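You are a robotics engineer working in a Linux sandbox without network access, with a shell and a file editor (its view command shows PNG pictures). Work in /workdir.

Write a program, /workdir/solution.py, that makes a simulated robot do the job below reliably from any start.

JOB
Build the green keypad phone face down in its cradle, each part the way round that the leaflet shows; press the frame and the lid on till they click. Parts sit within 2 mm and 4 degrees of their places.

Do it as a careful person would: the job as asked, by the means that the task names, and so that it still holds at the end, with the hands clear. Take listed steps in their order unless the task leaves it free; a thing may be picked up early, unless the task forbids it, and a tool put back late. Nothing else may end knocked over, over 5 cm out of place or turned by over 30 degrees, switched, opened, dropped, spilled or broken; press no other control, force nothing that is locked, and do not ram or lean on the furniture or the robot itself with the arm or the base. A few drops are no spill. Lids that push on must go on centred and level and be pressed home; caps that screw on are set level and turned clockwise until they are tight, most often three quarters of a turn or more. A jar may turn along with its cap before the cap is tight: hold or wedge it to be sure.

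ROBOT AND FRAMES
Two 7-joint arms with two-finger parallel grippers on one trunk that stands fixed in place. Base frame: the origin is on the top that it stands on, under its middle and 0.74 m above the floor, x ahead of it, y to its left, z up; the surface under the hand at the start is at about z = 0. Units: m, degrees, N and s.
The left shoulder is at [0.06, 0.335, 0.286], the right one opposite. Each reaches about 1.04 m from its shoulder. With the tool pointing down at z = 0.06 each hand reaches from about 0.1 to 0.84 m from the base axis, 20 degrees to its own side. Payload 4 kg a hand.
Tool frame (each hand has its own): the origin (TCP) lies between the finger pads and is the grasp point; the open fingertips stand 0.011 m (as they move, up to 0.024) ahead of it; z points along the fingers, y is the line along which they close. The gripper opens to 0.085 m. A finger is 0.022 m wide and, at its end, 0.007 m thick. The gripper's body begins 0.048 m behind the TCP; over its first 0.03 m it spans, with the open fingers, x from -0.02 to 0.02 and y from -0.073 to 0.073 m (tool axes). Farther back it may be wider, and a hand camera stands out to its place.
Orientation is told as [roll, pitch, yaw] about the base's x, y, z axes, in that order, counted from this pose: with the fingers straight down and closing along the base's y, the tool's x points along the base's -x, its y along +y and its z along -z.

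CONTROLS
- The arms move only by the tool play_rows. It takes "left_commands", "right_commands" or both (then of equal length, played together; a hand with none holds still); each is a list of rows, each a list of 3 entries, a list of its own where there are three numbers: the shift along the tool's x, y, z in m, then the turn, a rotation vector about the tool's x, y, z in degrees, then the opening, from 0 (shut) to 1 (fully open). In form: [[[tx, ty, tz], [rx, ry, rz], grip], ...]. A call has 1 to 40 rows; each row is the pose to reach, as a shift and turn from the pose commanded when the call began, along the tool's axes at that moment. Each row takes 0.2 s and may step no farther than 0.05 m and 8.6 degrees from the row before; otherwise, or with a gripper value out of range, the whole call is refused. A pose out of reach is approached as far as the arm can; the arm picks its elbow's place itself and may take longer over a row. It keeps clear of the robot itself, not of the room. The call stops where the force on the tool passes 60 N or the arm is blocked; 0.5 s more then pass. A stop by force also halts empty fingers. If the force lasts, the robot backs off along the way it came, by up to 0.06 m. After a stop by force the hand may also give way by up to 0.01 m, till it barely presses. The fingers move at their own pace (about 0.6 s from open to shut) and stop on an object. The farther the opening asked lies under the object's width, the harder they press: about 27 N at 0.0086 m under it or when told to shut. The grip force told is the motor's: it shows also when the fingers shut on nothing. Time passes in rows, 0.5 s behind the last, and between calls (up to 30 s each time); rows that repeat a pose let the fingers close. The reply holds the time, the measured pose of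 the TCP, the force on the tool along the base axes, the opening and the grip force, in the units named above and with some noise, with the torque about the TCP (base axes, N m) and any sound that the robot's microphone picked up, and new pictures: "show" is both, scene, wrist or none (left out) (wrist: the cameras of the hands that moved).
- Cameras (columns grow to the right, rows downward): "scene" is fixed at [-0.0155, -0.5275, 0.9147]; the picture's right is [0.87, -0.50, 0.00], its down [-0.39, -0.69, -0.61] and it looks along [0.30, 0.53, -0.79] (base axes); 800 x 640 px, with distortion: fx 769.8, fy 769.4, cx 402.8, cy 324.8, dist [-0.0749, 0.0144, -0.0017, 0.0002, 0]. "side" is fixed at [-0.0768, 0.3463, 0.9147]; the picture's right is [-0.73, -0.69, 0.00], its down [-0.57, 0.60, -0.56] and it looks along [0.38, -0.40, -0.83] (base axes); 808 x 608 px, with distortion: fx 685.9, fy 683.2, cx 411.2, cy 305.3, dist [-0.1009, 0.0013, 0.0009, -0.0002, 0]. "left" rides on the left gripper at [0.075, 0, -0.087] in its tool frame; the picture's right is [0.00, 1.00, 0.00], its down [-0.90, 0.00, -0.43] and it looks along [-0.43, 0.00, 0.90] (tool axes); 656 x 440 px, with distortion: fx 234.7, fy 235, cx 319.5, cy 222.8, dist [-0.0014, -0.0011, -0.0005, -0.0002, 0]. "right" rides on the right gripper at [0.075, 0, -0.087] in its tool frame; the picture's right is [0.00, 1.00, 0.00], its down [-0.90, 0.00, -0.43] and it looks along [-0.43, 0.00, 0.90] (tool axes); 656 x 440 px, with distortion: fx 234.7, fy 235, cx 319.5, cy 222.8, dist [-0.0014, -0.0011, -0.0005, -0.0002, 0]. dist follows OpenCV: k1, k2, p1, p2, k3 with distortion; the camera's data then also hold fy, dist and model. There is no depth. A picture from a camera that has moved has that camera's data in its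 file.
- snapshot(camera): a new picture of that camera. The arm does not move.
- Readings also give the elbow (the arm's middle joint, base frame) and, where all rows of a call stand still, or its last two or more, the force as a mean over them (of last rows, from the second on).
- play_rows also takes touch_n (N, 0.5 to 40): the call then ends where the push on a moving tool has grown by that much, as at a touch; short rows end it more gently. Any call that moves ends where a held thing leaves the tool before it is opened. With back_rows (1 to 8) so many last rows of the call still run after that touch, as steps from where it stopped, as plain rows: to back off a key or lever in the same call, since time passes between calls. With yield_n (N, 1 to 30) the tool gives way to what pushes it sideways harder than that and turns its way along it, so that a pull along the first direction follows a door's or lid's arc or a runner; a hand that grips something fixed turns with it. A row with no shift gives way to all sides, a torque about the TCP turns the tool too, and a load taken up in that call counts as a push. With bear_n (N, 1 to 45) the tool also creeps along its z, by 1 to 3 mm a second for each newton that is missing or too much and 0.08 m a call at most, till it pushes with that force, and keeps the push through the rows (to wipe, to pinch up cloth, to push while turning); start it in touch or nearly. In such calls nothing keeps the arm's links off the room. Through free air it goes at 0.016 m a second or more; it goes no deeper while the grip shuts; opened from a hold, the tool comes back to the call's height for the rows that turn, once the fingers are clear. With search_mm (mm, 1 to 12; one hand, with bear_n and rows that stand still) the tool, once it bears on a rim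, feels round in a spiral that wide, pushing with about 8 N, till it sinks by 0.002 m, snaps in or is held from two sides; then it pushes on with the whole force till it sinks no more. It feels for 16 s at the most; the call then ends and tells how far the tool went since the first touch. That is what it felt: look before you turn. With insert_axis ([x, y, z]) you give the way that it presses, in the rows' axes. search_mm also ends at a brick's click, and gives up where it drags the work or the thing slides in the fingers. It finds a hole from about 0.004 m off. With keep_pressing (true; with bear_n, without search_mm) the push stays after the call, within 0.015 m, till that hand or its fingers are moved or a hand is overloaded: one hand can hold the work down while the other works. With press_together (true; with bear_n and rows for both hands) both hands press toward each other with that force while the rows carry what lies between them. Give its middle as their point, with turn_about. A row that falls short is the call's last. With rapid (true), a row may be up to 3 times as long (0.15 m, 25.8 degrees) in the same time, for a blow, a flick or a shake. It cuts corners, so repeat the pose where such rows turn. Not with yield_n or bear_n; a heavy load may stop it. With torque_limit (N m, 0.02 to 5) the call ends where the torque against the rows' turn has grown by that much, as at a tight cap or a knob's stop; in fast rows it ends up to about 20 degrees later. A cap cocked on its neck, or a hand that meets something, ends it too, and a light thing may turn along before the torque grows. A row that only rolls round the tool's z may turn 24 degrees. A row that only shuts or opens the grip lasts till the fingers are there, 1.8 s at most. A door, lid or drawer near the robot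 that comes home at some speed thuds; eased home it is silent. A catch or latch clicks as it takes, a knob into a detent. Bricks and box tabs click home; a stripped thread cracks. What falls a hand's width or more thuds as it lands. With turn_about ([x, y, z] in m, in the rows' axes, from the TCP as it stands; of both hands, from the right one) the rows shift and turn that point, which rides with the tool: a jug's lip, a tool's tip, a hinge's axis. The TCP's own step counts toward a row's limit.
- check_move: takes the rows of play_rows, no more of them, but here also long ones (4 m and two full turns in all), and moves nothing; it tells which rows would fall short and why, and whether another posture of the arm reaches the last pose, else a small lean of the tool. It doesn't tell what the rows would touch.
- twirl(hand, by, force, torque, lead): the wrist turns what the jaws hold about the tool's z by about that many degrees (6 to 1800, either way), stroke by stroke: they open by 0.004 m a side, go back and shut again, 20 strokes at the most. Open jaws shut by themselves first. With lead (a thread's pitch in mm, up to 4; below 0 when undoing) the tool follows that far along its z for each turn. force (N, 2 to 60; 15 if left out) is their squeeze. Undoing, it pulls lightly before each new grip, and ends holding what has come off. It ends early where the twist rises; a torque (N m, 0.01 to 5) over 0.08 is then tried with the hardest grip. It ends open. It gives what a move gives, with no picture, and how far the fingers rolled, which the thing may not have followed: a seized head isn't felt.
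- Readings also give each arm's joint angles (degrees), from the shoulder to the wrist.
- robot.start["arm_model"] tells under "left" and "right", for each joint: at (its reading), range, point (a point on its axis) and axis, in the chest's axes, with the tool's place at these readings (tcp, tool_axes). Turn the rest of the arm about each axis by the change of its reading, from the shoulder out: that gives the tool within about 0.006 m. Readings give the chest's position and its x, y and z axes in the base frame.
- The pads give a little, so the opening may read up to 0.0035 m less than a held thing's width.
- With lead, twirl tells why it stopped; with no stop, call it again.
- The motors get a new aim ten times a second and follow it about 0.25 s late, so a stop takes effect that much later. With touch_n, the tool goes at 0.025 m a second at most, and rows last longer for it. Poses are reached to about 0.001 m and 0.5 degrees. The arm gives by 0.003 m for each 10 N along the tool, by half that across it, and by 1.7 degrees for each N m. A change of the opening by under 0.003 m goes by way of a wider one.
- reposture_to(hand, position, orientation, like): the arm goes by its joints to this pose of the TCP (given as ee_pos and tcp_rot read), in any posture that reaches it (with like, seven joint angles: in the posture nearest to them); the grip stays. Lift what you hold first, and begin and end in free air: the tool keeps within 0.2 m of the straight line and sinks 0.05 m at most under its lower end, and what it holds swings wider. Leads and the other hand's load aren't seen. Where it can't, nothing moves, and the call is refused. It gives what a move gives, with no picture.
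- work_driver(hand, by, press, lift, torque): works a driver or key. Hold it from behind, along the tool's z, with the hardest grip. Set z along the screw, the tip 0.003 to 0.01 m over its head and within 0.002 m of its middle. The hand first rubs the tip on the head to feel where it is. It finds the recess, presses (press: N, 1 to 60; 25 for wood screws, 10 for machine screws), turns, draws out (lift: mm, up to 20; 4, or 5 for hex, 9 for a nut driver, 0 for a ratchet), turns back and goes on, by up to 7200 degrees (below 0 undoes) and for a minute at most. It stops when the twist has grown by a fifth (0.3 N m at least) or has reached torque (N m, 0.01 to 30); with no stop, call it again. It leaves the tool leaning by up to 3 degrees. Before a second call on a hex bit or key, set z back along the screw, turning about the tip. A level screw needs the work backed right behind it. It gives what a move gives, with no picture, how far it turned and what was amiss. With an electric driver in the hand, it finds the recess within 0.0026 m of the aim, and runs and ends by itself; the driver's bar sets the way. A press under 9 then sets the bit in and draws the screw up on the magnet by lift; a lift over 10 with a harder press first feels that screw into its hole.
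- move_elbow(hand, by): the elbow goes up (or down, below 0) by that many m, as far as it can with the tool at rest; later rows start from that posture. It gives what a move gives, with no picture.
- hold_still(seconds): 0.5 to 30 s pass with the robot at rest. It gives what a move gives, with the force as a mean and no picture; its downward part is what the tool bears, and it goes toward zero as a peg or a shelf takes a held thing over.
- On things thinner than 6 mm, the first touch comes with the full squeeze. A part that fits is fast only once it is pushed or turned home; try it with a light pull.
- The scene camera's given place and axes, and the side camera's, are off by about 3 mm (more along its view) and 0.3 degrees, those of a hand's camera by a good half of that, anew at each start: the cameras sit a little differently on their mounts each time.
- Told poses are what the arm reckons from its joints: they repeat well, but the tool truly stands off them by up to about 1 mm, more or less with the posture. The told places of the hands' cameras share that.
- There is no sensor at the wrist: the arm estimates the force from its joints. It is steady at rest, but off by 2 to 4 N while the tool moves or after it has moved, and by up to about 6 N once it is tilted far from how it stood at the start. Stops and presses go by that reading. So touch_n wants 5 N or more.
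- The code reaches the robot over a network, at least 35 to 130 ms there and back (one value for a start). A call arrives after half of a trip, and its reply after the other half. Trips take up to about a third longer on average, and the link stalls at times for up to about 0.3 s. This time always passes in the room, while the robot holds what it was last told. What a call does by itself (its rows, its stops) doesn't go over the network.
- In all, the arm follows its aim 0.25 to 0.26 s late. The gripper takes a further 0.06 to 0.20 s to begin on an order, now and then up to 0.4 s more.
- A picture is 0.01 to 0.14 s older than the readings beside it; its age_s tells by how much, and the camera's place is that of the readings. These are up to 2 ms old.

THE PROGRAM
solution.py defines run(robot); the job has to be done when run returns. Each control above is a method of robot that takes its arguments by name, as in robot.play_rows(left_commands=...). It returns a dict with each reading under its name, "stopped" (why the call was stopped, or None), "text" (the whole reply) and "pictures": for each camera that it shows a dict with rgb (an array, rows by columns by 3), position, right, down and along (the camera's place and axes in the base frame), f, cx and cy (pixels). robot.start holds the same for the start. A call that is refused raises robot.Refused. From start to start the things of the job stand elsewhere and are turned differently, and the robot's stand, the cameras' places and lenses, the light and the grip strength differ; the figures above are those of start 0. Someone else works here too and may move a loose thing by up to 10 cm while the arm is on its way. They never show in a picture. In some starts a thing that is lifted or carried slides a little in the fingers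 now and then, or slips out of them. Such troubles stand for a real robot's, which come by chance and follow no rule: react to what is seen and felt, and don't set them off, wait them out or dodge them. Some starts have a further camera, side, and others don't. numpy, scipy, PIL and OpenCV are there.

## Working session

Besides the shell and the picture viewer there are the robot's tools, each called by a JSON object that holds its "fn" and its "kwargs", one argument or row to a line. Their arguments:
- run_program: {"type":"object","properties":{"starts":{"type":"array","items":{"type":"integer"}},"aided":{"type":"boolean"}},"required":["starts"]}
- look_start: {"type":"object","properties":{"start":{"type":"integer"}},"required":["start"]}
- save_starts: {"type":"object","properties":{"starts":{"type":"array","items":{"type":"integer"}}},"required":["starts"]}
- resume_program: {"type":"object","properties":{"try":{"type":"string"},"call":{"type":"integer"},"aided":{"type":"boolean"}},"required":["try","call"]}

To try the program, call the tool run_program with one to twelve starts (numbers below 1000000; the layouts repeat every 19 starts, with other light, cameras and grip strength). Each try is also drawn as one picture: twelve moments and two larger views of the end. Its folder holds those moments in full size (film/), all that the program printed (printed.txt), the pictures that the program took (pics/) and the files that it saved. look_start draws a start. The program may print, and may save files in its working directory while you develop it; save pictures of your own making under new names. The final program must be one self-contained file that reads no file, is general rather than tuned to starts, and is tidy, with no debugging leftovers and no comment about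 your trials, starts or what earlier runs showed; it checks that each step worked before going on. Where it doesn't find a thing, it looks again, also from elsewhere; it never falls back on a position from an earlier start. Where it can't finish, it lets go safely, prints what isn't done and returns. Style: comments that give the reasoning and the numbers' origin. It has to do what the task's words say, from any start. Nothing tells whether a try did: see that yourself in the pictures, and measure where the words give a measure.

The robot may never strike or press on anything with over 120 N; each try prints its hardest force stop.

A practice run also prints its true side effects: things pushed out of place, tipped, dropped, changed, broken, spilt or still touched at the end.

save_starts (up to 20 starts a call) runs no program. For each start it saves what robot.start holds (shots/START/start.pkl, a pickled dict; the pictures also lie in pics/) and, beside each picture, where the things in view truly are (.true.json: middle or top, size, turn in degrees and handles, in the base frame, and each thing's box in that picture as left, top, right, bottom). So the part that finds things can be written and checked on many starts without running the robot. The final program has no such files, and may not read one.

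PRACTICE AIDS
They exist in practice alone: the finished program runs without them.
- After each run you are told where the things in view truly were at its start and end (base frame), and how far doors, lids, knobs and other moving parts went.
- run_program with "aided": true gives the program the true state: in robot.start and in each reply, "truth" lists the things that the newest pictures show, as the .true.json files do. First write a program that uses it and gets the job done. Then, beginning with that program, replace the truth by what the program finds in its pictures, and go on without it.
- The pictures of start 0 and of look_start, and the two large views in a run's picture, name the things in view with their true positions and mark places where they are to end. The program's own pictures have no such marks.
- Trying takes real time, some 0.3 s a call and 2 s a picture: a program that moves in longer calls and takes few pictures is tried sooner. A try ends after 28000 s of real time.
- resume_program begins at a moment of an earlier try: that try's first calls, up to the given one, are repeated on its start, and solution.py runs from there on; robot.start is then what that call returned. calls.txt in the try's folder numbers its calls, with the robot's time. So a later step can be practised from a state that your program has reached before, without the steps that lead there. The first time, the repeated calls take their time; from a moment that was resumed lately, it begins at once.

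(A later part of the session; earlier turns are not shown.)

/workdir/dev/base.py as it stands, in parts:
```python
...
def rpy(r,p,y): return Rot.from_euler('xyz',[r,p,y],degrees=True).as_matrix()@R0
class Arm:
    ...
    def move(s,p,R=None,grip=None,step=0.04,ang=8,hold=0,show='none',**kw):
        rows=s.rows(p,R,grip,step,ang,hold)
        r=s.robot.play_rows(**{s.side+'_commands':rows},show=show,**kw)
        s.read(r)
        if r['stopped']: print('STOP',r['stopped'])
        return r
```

View /workdir/out/a.png

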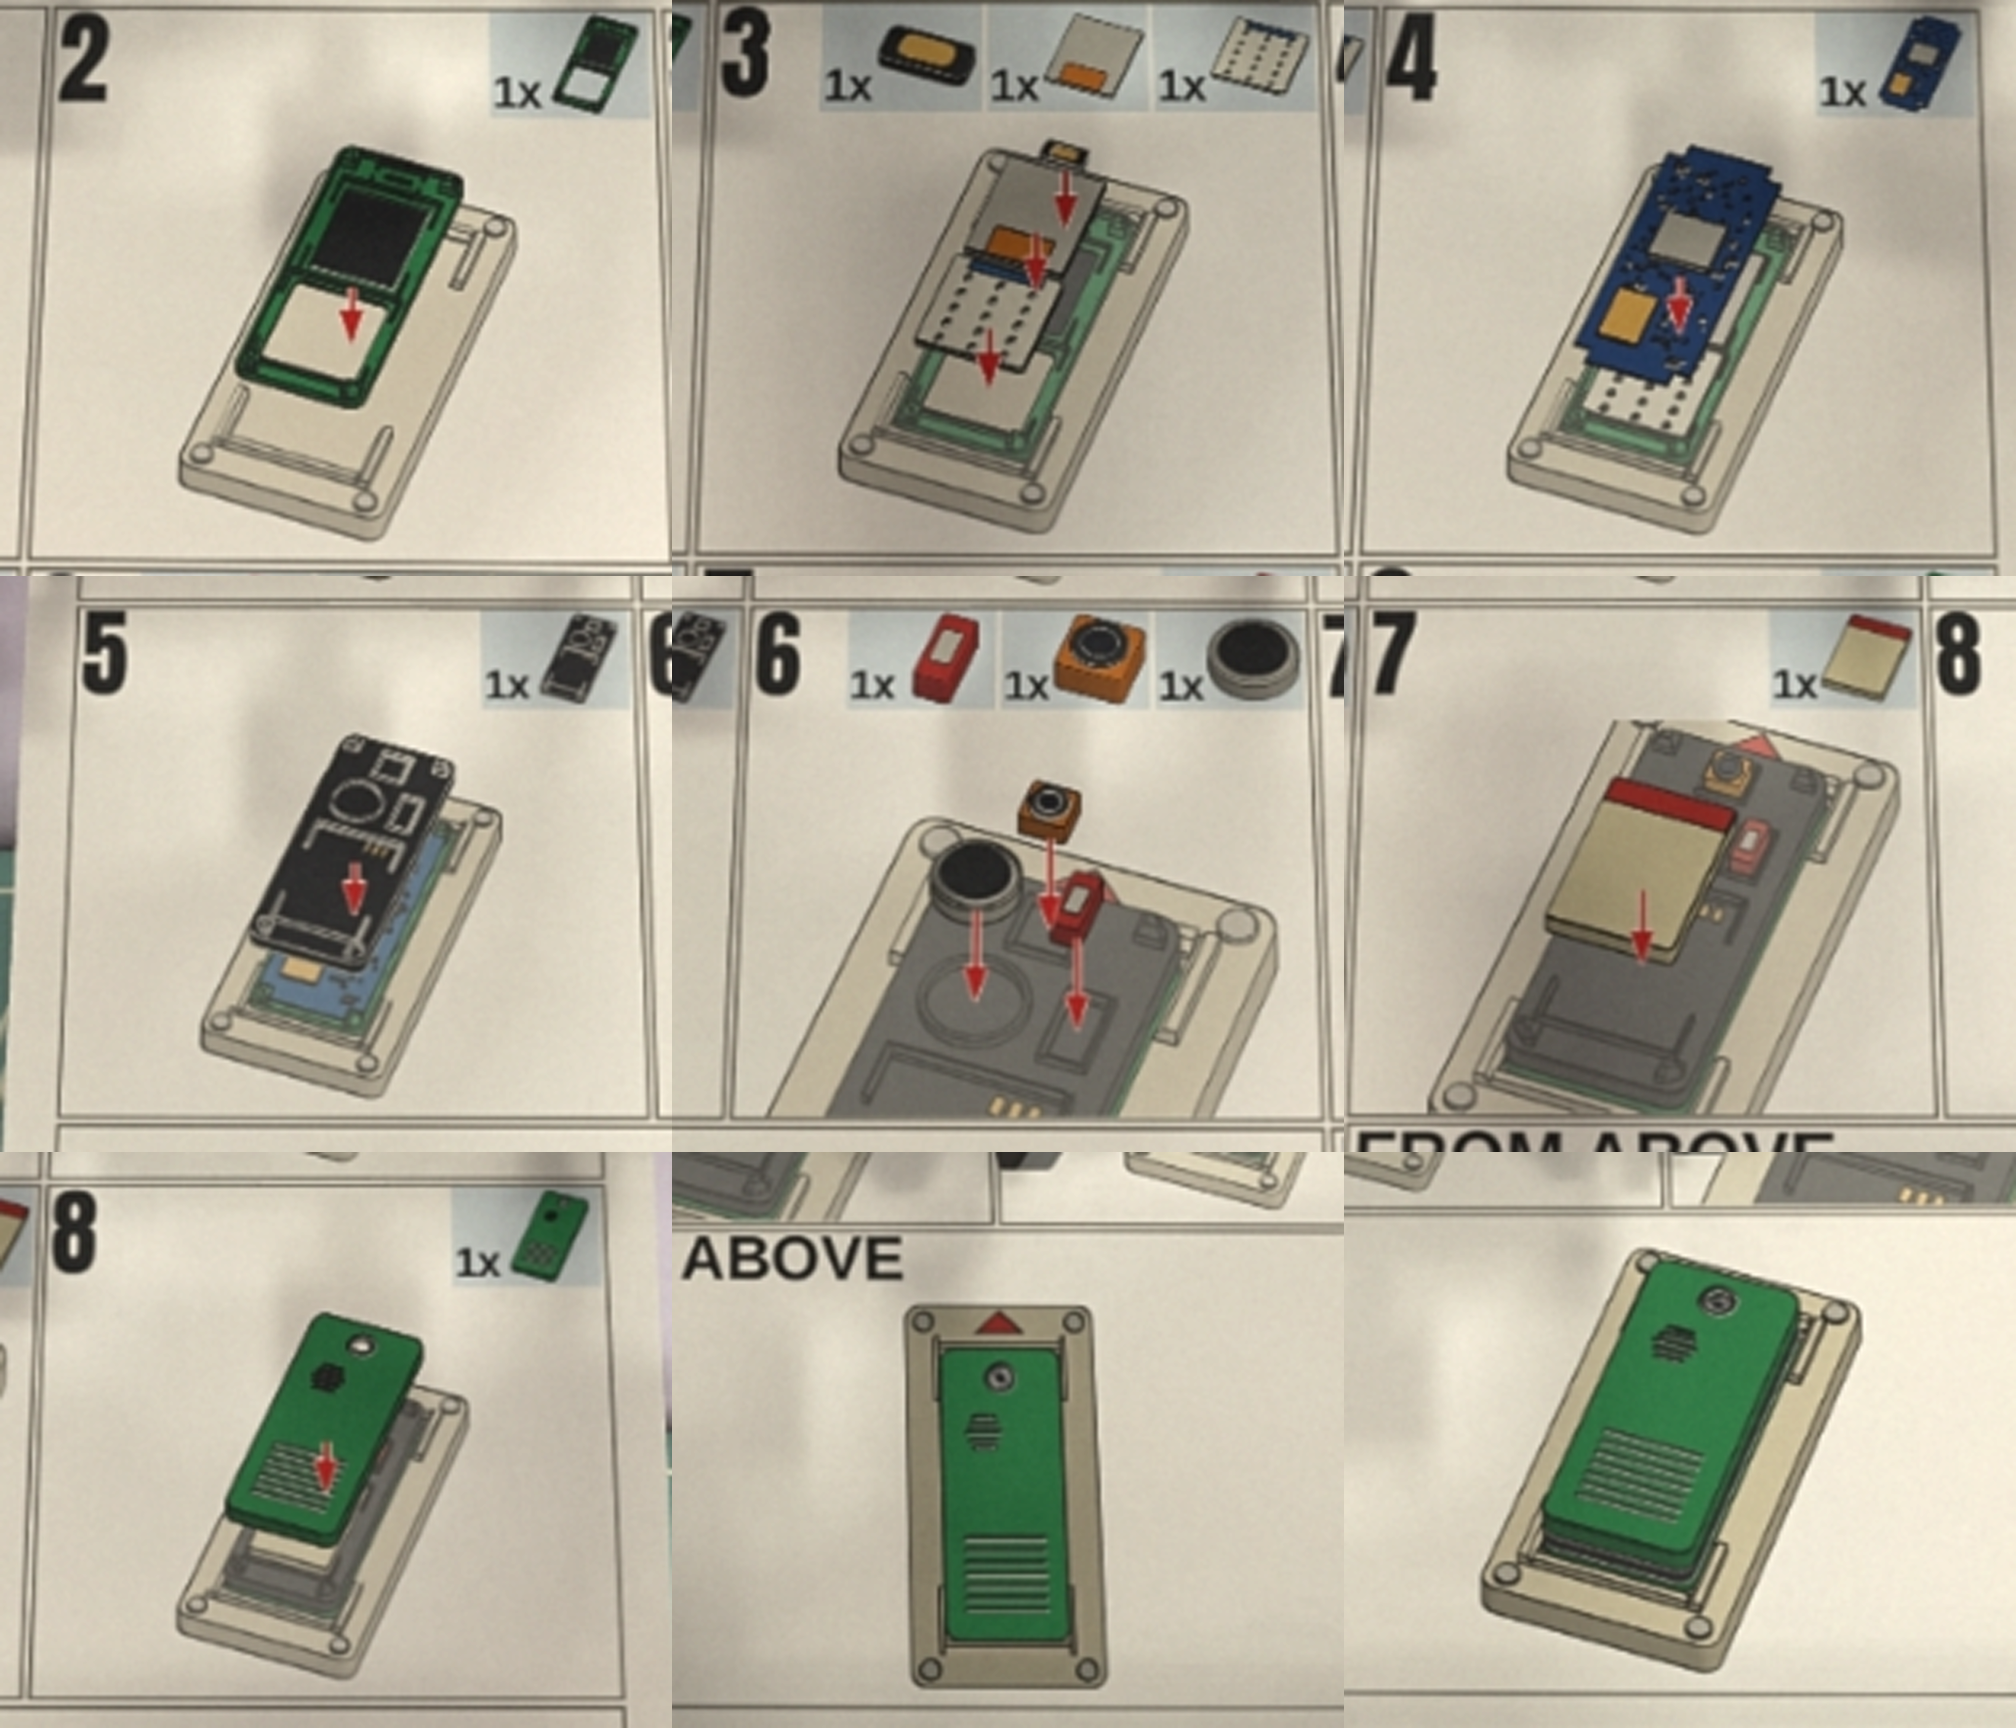

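View /workdir/out/b.png

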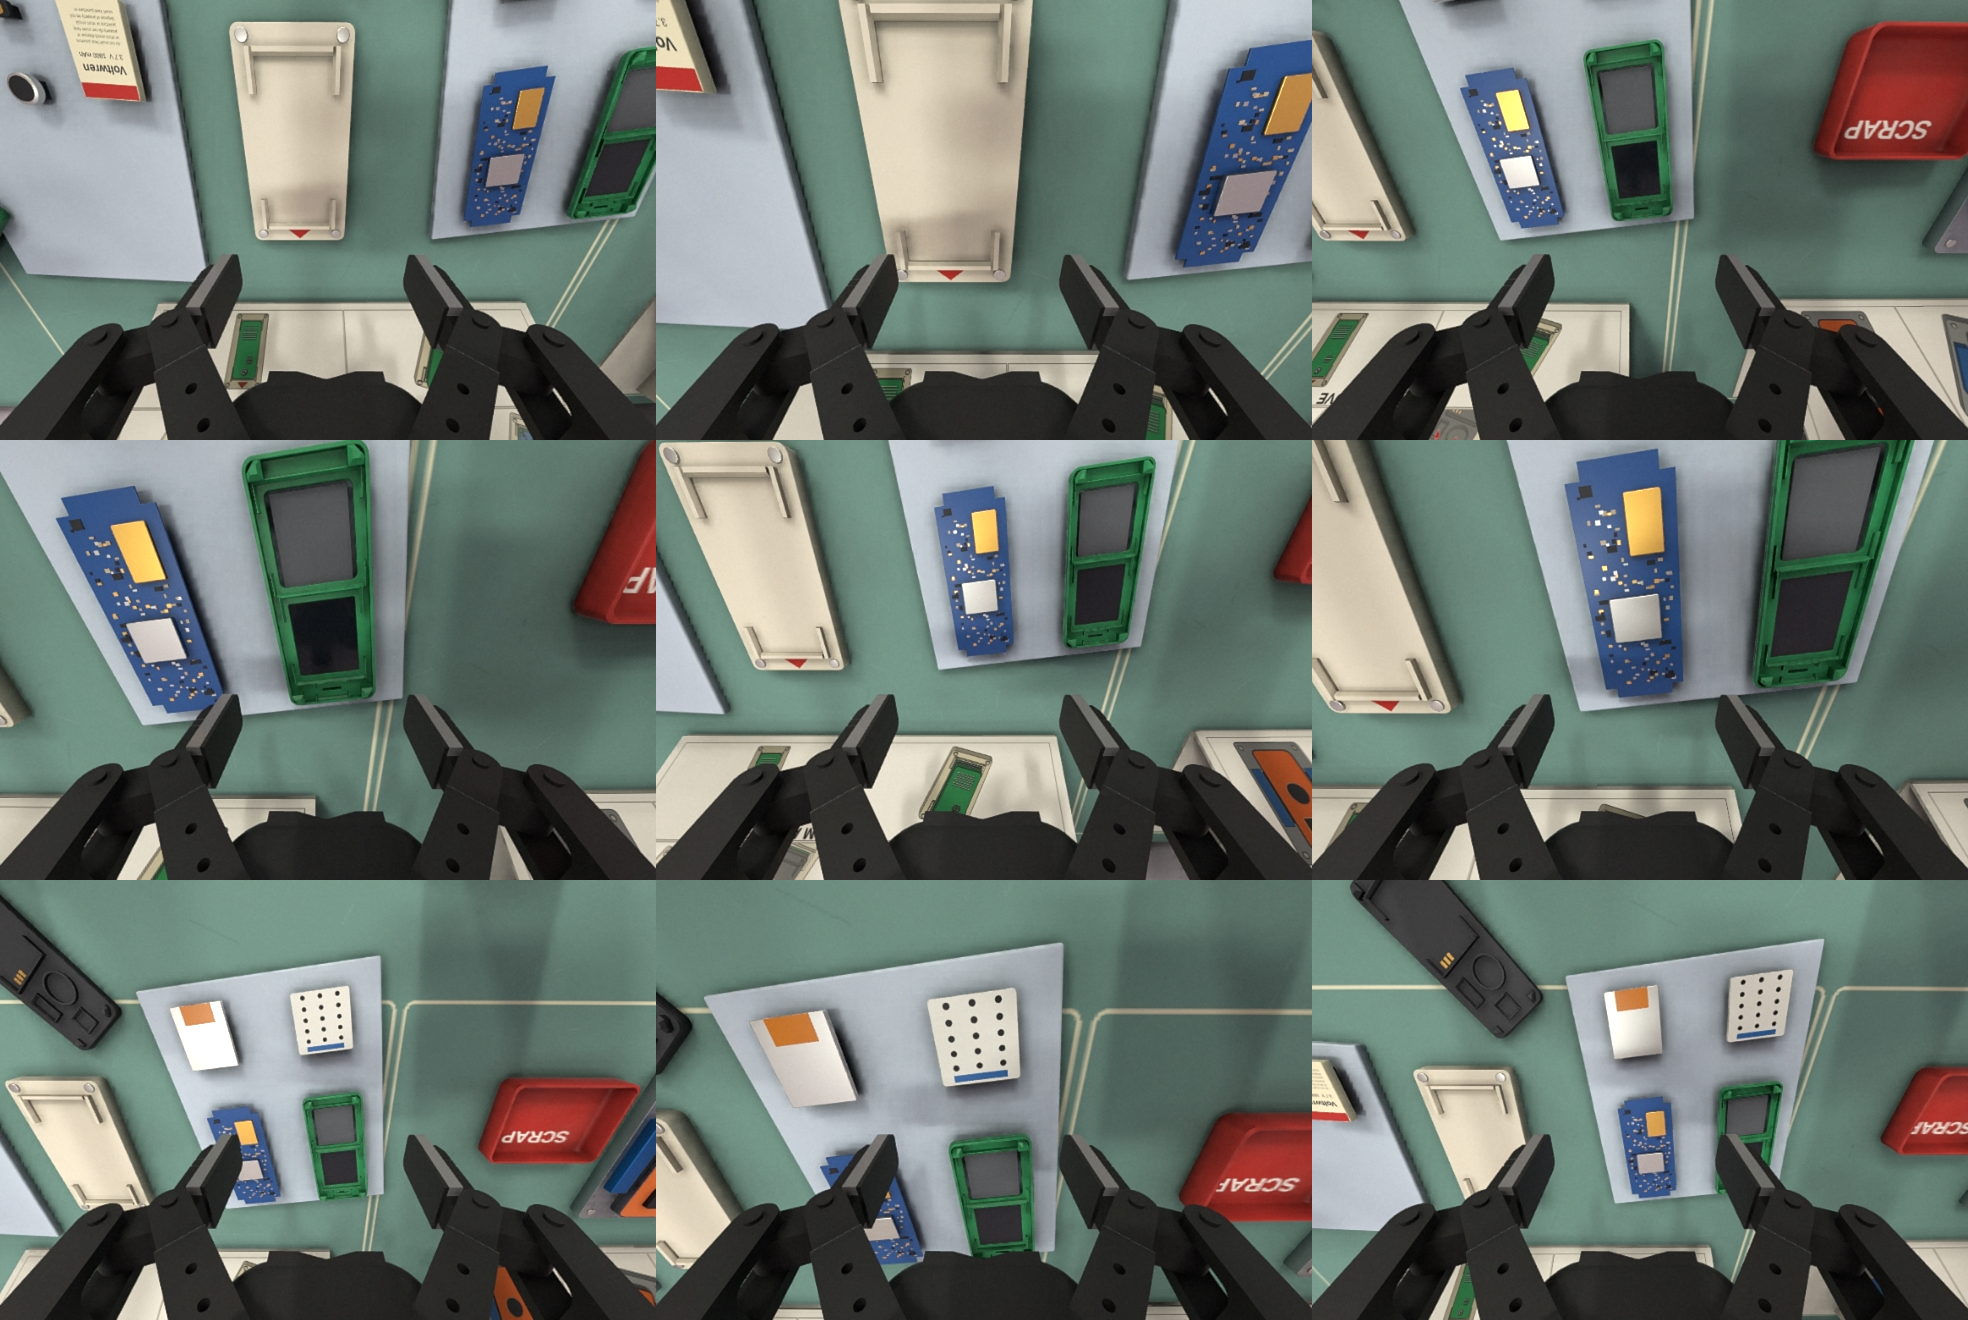

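View /workdir/out/c.png

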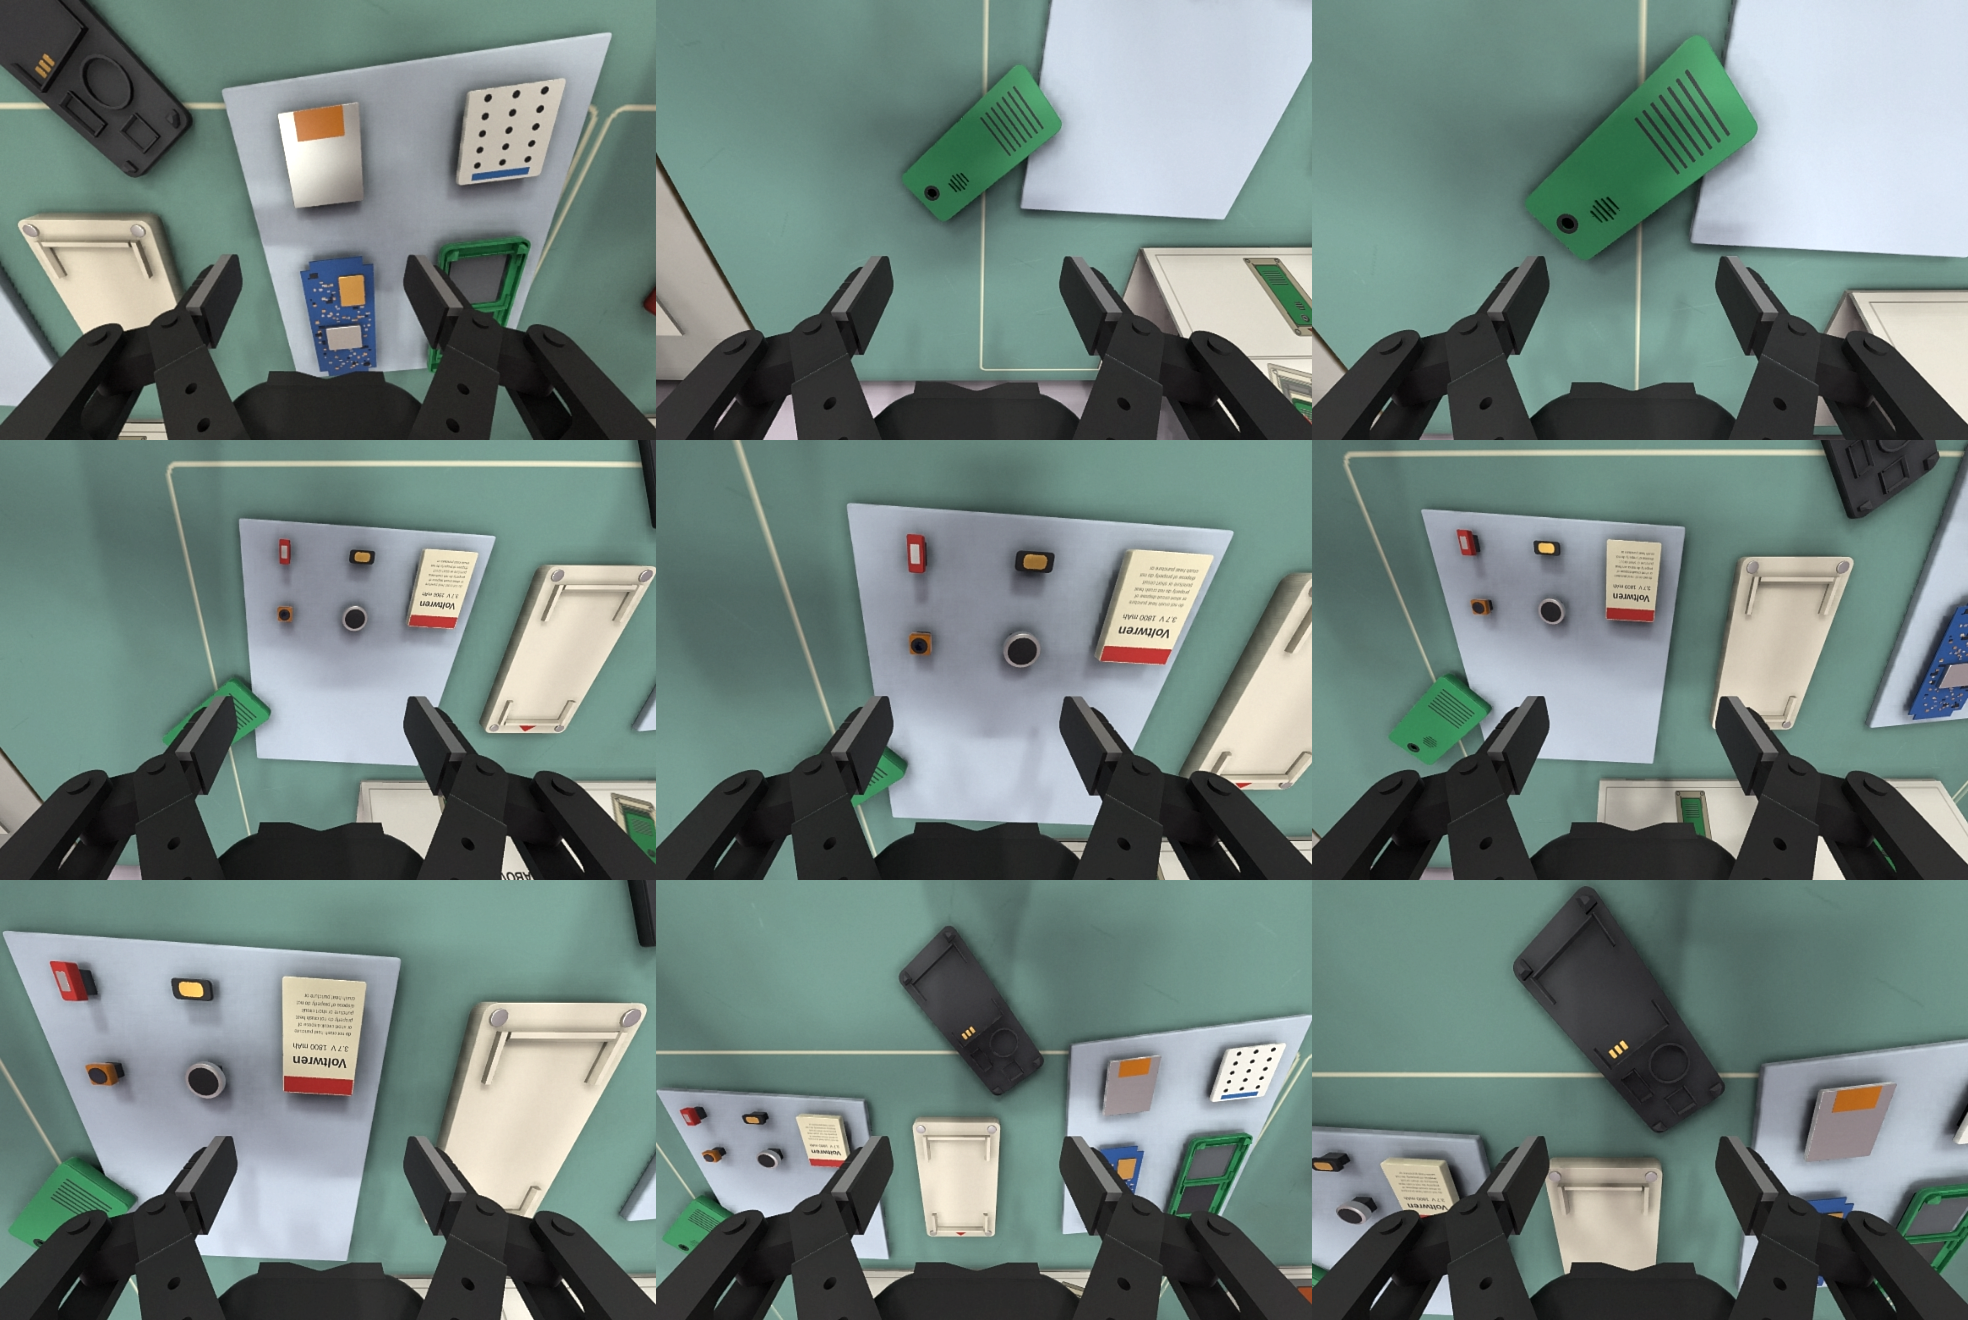

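View /workdir/runs/002_start0/film.png

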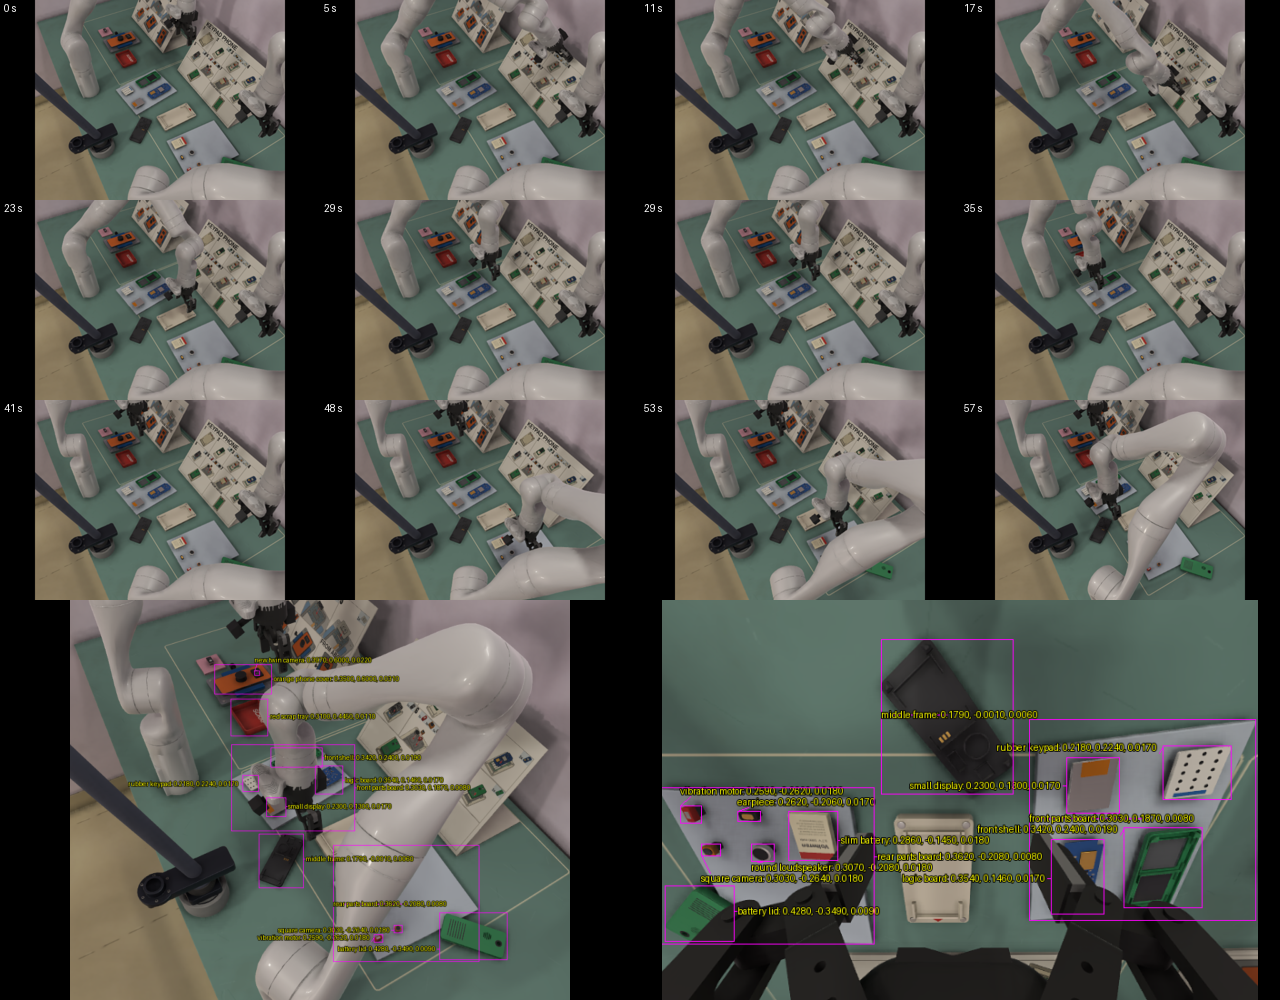

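```bash
cd /workdir; ls -la runs/002_start0/film; cat shots/0/pics/000_left.true.json | head -c 1500
```

```text
total 2692
drwxr-xr-x 2 agent agent   4096 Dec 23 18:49 .
drwxr-xr-x 4 agent agent   4096 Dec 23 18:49 ..
-rw-r--r-- 1 agent agent 230771 Jan  1  1970 00_0s.png
-rw-r--r-- 1 agent agent 230354 Jan  1  1970 01_5s.png
-rw-r--r-- 1 agent agent 228195 Jan  1  1970 02_11s.png
-rw-r--r-- 1 agent agent 226632 Jan  1  1970 03_17s.png
-rw-r--r-- 1 agent agent 228624 Jan  1  1970 04_23s.png
-rw-r--r-- 1 agent agent 228838 Jan  1  1970 05_29s.png
-rw-r--r-- 1 agent agent 228838 Jan  1  1970 06_29s.png
-rw-r--r-- 1 agent agent 229663 Jan  1  1970 07_35s.png
-rw-r--r-- 1 agent agent 229380 Jan  1  1970 08_41s.png
-rw-r--r-- 1 agent agent 222718 Jan  1  1970 09_48s.png
-rw-r--r-- 1 agent agent 220607 Jan  1  1970 10_53s.png
-rw-r--r-- 1 agent agent 217526 Jan  1  1970 11_57s.png
{"time_s": 0.0, "things": [{"name": "front shell", "centre": [0.342, 0.24, 0.019], "size": [0.054, 0.126, 0.008], "yaw": -83.0, "tilt": 0, "foot_top_z": [0.015, 0.024], "box": [336, -11, 391, 86]}, {"name": "rubber keypad", "centre": [0.218, 0.224, 0.017], "size": [0.044, 0.046, 0.003], "yaw": -83.0, "tilt": 0, "foot_top_z": [0.015, 0.018]}, {"name": "small display", "centre": [0.23, 0.13, 0.017], "size": [0.04, 0.05, 0.003], "yaw": -83.0, "tilt": 0, "foot_top_z": [0.015, 0.018]}, {"name": "earpiece", "centre": [0.262, -0.206, 0.017], "size": [0.018, 0.009, 0.003], "yaw": -93.0, "tilt": 0, "foot_top_z": [0.015, 0.018]}, {"name": "logic board", "centre": [0.354, 0.146, 0.017], "size": [0.049, 0.121, 0.005], "yaw": -83.0, "tilt": 0, "foot_top_z": [0.015, 0.02], "box": [244, -11, 306, 95]}, {"name": "round loudspeaker", "centre": [0.307, -0.208, 0.018], "size": [0.02, 0.02, 0.006], "yaw": -93.0, "tilt":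 0, "foot_top_z": [0.015, 0.021]}, {"name": "square camera", "centre": [0.303, -0.264, 0.018], "size": [0.011, 0.011, 0.006], "yaw": -93.0, "tilt": 0, "foot_top_z": [0.015, 0.021]}, {"name": "vibration motor", "centre": [0.259, -0.262, 0.018], "size": [0.007, 0.016, 0.006], "yaw": -93.0, "tilt": 0, "foot_top_z": [0.015, 0.021]}, {"name": "slim battery", "centre": [0.286, -0.145, 0.018], "size": [0.038, 0.056, 0.006], "yaw": -93.0, "tilt": 0, "foot_top_z": [0.015, 0.021]}, {"name": "middle frame", "centre": [0.179, -0.001, 0.006], "size": [0.054, 0.126, 0.012], "yaw": -51.0, "tilt"
```

```bash
cd /workdir; cat dev/base.py > solution.py; cat >> solution.py <<'E'
CAM=np.array([0.075,0,-0.087])
def run(robot):
    st=robot.start
    L=Arm(robot,'left',st); Rr=Arm(robot,'right',st)
    log=[]
    def shot(a,tag):
        r=robot.snapshot(camera=a.side); r['tag']=tag; r['p']=a.p.copy(); r['R']=a.R.copy(); r['q']=a.last[a.side+'_joint angles']; r['side']=a.side; log.append(r); print(tag,a.p,a.last[a.side+'_tcp_rot'],r['q'])
        return r
    def camto(a,pt,yaw,pitch,h,back,tag):
        R=rpy(0,-pitch,yaw); d=np.array([np.cos(np.radians(yaw)),np.sin(np.radians(yaw)),0])
        c=np.array([pt[0],pt[1],h])-d*back
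        p=c-R@CAM
        a.move([a.p[0],a.p[1],max(a.p[2],0.09)])
        a.move([p[0],p[1],max(p[2],0.09)],R)
        r=a.move(p,R,hold=2)
        shot(a,tag)
    L.move([0.38,0.2,0.15],rpy(0,0,0))
    cr=np.array([0.342,-0.017])
    # top views at several yaws
    for yaw in (0,-45,-90,-135,-180,45,90):
        if yaw==45: L.move(L.p+[0,0,0.04],rpy(0,0,-60))
        camto(L,(0.348,0.193),yaw,0,0.15,0.03,f'top_sl_{yaw}')
    sh=np.array([0.342,0.24]); u=np.array([np.cos(np.radians(7)),np.sin(np.radians(7))])
    for yaw,off in ((97,0.04),(97,-0.04),(7,0.045),(7,-0.04),(7,0),(-83,0.04),(-83,-0.04)):
        camto(L,sh+u*off,yaw,35,0.075,0.04,f'shell_{yaw}_{off}')
    camto(L,sh,-83,50,0.05,0.085,'shell_side')
    camto(L,(0.354,0.146),-83,50,0.05,0.06,'logic_side')
    for yaw,off in ((-90,0.055),(-90,-0.055),(0,0.06),(0,-0.06)):
        camto(L,cr+np.array([off,0]),yaw,30,0.075,0.04,f'cr_{yaw}_{off}')
    for yaw in (0,-90,-180,):
        camto(L,cr,yaw,0,0.15,0.03,f'top_cr_{yaw}')
    L.move([0.35,0.1,0.15],rpy(0,0,-90))
    L.move([0.35,0.35,0.25],rpy(0,0,0))
    Rr.move([0.36,-0.2,0.15],rpy(0,0,0))
    fr=np.array([0.179,-0.001]); u=np.array([np.cos(np.radians(39)),np.sin(np.radians(39))])
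    for yaw in (39,129):
        camto(Rr,fr,yaw,0,0.135,0.02,f'top_fr_{yaw}')
    for yaw,off in ((129,0.04),(129,-0.04),(39,0.04)):
        camto(Rr,fr+u*off,yaw,30,0.07,0.04,f'fr_{yaw}_{off}')
    camto(Rr,fr,129,50,0.04,0.075,'fr_side')
    camto(Rr,(0.283,-0.25),87,45,0.055,0.05,'small_side')
    camto(Rr,(0.283,-0.19),87,35,0.075,0.04,'small_side2')
    camto(Rr,(0.428,-0.349),41,50,0.045,0.075,'lid_side')
    pickle.dump(log,open('log.pkl','wb'))
E
```

```text
(no output)
```

{"fn": "run_program", "kwargs": {
  "starts": [0],
  "aided": true
}}

```text
start 0: the program ran to its end; ended at 132 s after 133 calls; force stops 0; side effects: none; picture: runs/003_start0/film.png
truly, at the start (base frame, m): front shell middle [0.342, 0.24, 0.019], turned -83.0 degrees; rubber keypad middle [0.218, 0.224, 0.017], turned -83.0 degrees; small display middle [0.23, 0.13, 0.017], turned -83.0 degrees; earpiece middle [0.262, -0.206, 0.017], turned -93.0 degrees; logic board middle [0.354, 0.146, 0.017], turned -83.0 degrees; round loudspeaker middle [0.307, -0.208, 0.018], turned -93.0 degrees; square camera middle [0.303, -0.264, 0.018], turned -93.0 degrees; vibration motor middle [0.259, -0.262, 0.018], turned -93.0 degrees; slim battery middle [0.286, -0.145, 0.018], turned -93.0 degrees; middle frame middle [0.179, -0.001, 0.006], turned -51.0 degrees; battery lid middle [0.428, -0.349, 0.009], turned -139.0 degrees; keypad phone leaflet middle [0.611, 0.026, 0.133], turned -90.0 degrees; rear parts board middle [0.362, -0.208, 0.008], turned -93.0 degrees; front parts board middle [0.303, 0.187, 0.008], turned -83.0 degrees; red scrap tray middle [0.31, 0.445, 0.011], turned -90.0 degrees; camera leaflet middle [0.609, 0.6, 0.133], turned -90.0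 degrees
truly, at the end (base frame, m): front shell middle [0.342, 0.24, 0.019], turned -83.0 degrees; rubber keypad middle [0.218, 0.224, 0.017], turned -83.0 degrees; small display middle [0.23, 0.13, 0.017], turned -83.0 degrees; earpiece middle [0.262, -0.206, 0.017], turned -93.0 degrees; logic board middle [0.354, 0.146, 0.017], turned -83.0 degrees; round loudspeaker middle [0.307, -0.208, 0.018], turned -93.0 degrees; square camera middle [0.303, -0.264, 0.018], turned -93.0 degrees; vibration motor middle [0.259, -0.262, 0.018], turned -93.0 degrees; slim battery middle [0.286, -0.145, 0.018], turned -93.0 degrees; middle frame middle [0.179, -0.001, 0.006], turned -51.0 degrees; battery lid middle [0.428, -0.349, 0.009], turned -139.0 degrees; rear parts board middle [0.362, -0.208, 0.008], turned -93.0 degrees; red scrap tray middle [0.31, 0.445, 0.011], turned -90.0 degrees; front parts board middle [0.303, 0.187, 0.008], turned -83.0 degrees; orange phone cover middle [0.35, 0.6, 0.031], turned -90.0 degrees; new twin camera middle [0.397, 0.6, 0.022], turned -90.0 degrees
[0.3, -35.0, 96.6] [-9.4, 64.7, -63.1, 117.3, 68.2, 90.1, -11.8]
shell_97_-0.04 [0.2935 0.3054 0.0463] [0.2, -34.9, 96.7] [-3.3, 63.6, -64.1, 128.5, 64.0, 84.7, -26.7]
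shell_7_0.045 [0.4566 0.2538 0.0465] [-0.3, -34.8, 7.3] [-20.5, 69.0, -71.1, 143.7, 119.3, 85.4, 44.7]
shell_7_-0.04 [0.4372 0.2505 0.0893] [0.0, -34.4, 7.6] [-21.3, 68.6, -85.7, 144.8, 106.8, 93.0, 47.4]
shell_7_0 [0.434  0.249  0.0881] [0.0, -34.4, 7.6] [-20.5, 69.2, -86.0, 145.2, 106.7, 94.1, 46.4]
shell_-83_0.04 [0.4352 0.246  0.0903] [0.7, -33.6, 4.0] [-22.2, 68.0, -86.3, 144.7, 106.6, 91.0, 51.3]
shell_-83_-0.04 [0.4346 0.2424 0.0901] [0.7, -33.6, 2.0] [-22.7, 67.6, -86.0, 145.2, 107.5, 89.6, 52.7]
shell_side [0.4356 0.2408 0.09  ] [0.9, -33.1, 0.4] [-23.6, 67.6, -86.4, 144.7, 107.5, 88.5, 55.3]
logic_side [0.4349 0.2369 0.0909] [0.5, -32.9, -0.9] [-24.2, 67.1, -86.4, 144.8, 107.8, 86.8, 56.7]
cr_-90_0.055 [ 0.3972 -0.0843  0.0364] [0.3, -30.0, -90.3] [-4.4, 84.2, -85.0, 109.4, 95.2, 54.6, 162.3]
cr_-90_-0.055 [ 0.2874 -0.0865  0.0372] [-0.1, -29.9, -90.0] [3.5, 81.1, -83.3, 124.2, 107.3, 56.6, 135.1]
cr_0_0.06 [ 0.4706 -0.0171  0.0367] [0.1, -30.3, 0.0] [13.4, 74.9, -74.5, 108.3, 106.4, 86.6, 56.8]
cr_0_-0.06 [ 0.3507 -0.0169  0.0369] [0.3, -29.9, 0.1] [25.4, 73.5, -75.0, 119.2, 100.2, 93.2, 36.1]
top_cr_0 [ 0.3868 -0.0168  0.0625] [0.2, -0.1, 0.1] [7.9, 78.0, -89.0, 97.3, 78.3, 87.8, 75.1]
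top_cr_-90 [ 0.3416 -0.0621  0.0635] [0.1, 0.0, -89.9] [16.2, 83.6, -95.8, 96.1, 83.1, 95.0, 156.9]
top_cr_-180 [ 0.33   -0.0503  0.0897] [0.1, 0.1, -112.9] [20.8, 95.8, -116.9, 98.6, 92.3, 117.5, 175.4]
top_fr_39 [0.2225 0.0336 0.0479] [0.5, -0.1, 38.9] [25.8, 56.3, -65.0, 113.9, 64.3, 56.4, 94.6]
top_fr_129 [0.1441 0.0415 0.0483] [-0.1, -0.1, 129.3] [32.9, 66.5, -78.7, 117.0, 73.2, 70.0, 164.7]
fr_129_0.04 [0.1661 0.0772 0.0323] [0.1, -29.8, 128.7] [9.5, 90.0, -90.6, 123.5, 92.0, 60.8, 175.2]
fr_129_-0.04 [0.1047 0.0271 0.0319] [0.3, -30.0, 128.8] [13.6, 99.2, -98.8, 137.2, 100.4, 74.6, 158.6]
fr_39_0.04 [0.2638 0.0669 0.0324] [-0.2, -30.3, 39.3] [28.1, 84.2, -85.1, 131.1, 115.0, 97.9, 60.4]
fr_side [0.1533 0.0301 0.0408] [-0.1, -50.1, 129.0] [-0.7, 68.7, -52.4, 132.9, 114.1, -1.8, 165.6]
small_side [ 0.2432 -0.1085  0.083 ] [1.7, -47.0, 101.2] [-37.4, 58.3, -55.8, 144.9, 148.7, -2.8, 129.1]
small_side2 [ 0.2589 -0.1108  0.083 ] [2.2, -43.4, 96.6] [-36.1, 54.9, -56.8, 144.9, 145.1, -0.3, 125.8]
lid_side [ 0.4579 -0.3229  0.0461] [-0.1, -49.8, 40.9] [-78.3, 83.1, -68.9, 139.2, 137.4, 27.9, 133.8]
```

```bash
cd /workdir; head -12 runs/003_start0/printed.txt; python3 - <<'E'
import pickle,cv2,numpy as np
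log=pickle.load(open('runs/003_start0/log.pkl','rb'))
D={r['tag']:list(r['pictures'].values())[0]['rgb'][:,:,::-1] for r in log}
def g(a,gam=0.7): return (255*(a/255.)**gam).astype(np.uint8)
def m(tags,fn,k=1.5,gam=.7):
    ims=[cv2.resize(g(D[t][:330],gam),None,fx=k,fy=k,interpolation=cv2.INTER_CUBIC) for t in tags]
    cv2.imwrite(fn,np.vstack([np.hstack(ims[i:i+2]) for i in range(0,len(ims),2)]))
m(['shell_97_0.04','shell_97_-0.04','shell_7_0.045','cr_-90_0.055','cr_0_0.06','cr_0_-0.06'],'out/a.png')
m(['fr_129_0.04','fr_129_-0.04','fr_39_0.04','fr_side','lid_side','small_side'],'out/b.png',gam=0.55)
E
```

```text
top_sl_0 [0.3934 0.1931 0.0633] [0.0, 0.0, 0.0] [2.6, 33.5, -26.9, 120.8, 28.3, 31.8, 129.9]
top_sl_-45 [0.3796 0.1608 0.0641] [-0.1, -0.1, -45.0] [-0.2, 37.0, -39.2, 120.3, 39.9, 36.2, 158.2]
top_sl_-90 [0.3479 0.1481 0.0631] [0.1, 0.2, -89.9] [-12.4, 54.0, -71.3, 123.6, 65.8, 57.4, 172.1]
top_sl_-135 [0.3243 0.1557 0.089 ] [0.1, 0.0, -118.4] [-5.8, 95.7, -119.9, 126.8, 76.0, 117.2, 175.5]
top_sl_-180 [0.322  0.1566 0.0905] [0.6, 0.4, -119.2] [-5.5, 95.2, -119.9, 127.6, 75.7, 117.1, 175.2]
top_sl_45 [0.3799 0.2255 0.0634] [0.1, 0.2, 44.7] [-29.4, 71.5, -89.4, 124.1, 74.6, 79.2, 42.2]
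top_sl_90 [0.3479 0.2378 0.0633] [-0.1, -0.1, 90.0] [-31.0, 63.5, -84.4, 130.5, 72.5, 69.2, -5.0]
shell_97_0.04 [0.3727 0.315  0.0465] [0.3, -35.0, 96.6] [-9.4, 64.7, -63.1, 117.3, 68.2, 90.1, -11.8]
shell_97_-0.04 [0.2935 0.3054 0.0463] [0.2, -34.9, 96.7] [-3.3, 63.6, -64.1, 128.5, 64.0, 84.7, -26.7]
shell_7_0.045 [0.4566 0.2538 0.0465] [-0.3, -34.8, 7.3] [-20.5, 69.0, -71.1, 143.7, 119.3, 85.4, 44.7]
shell_7_-0.04 [0.4372 0.2505 0.0893] [0.0, -34.4, 7.6] [-21.3, 68.6, -85.7, 144.8, 106.8, 93.0, 47.4]
shell_7_0 [0.434  0.249  0.0881] [0.0, -34.4, 7.6] [-20.5, 69.2, -86.0, 145.2, 106.7, 94.1, 46.4]
```

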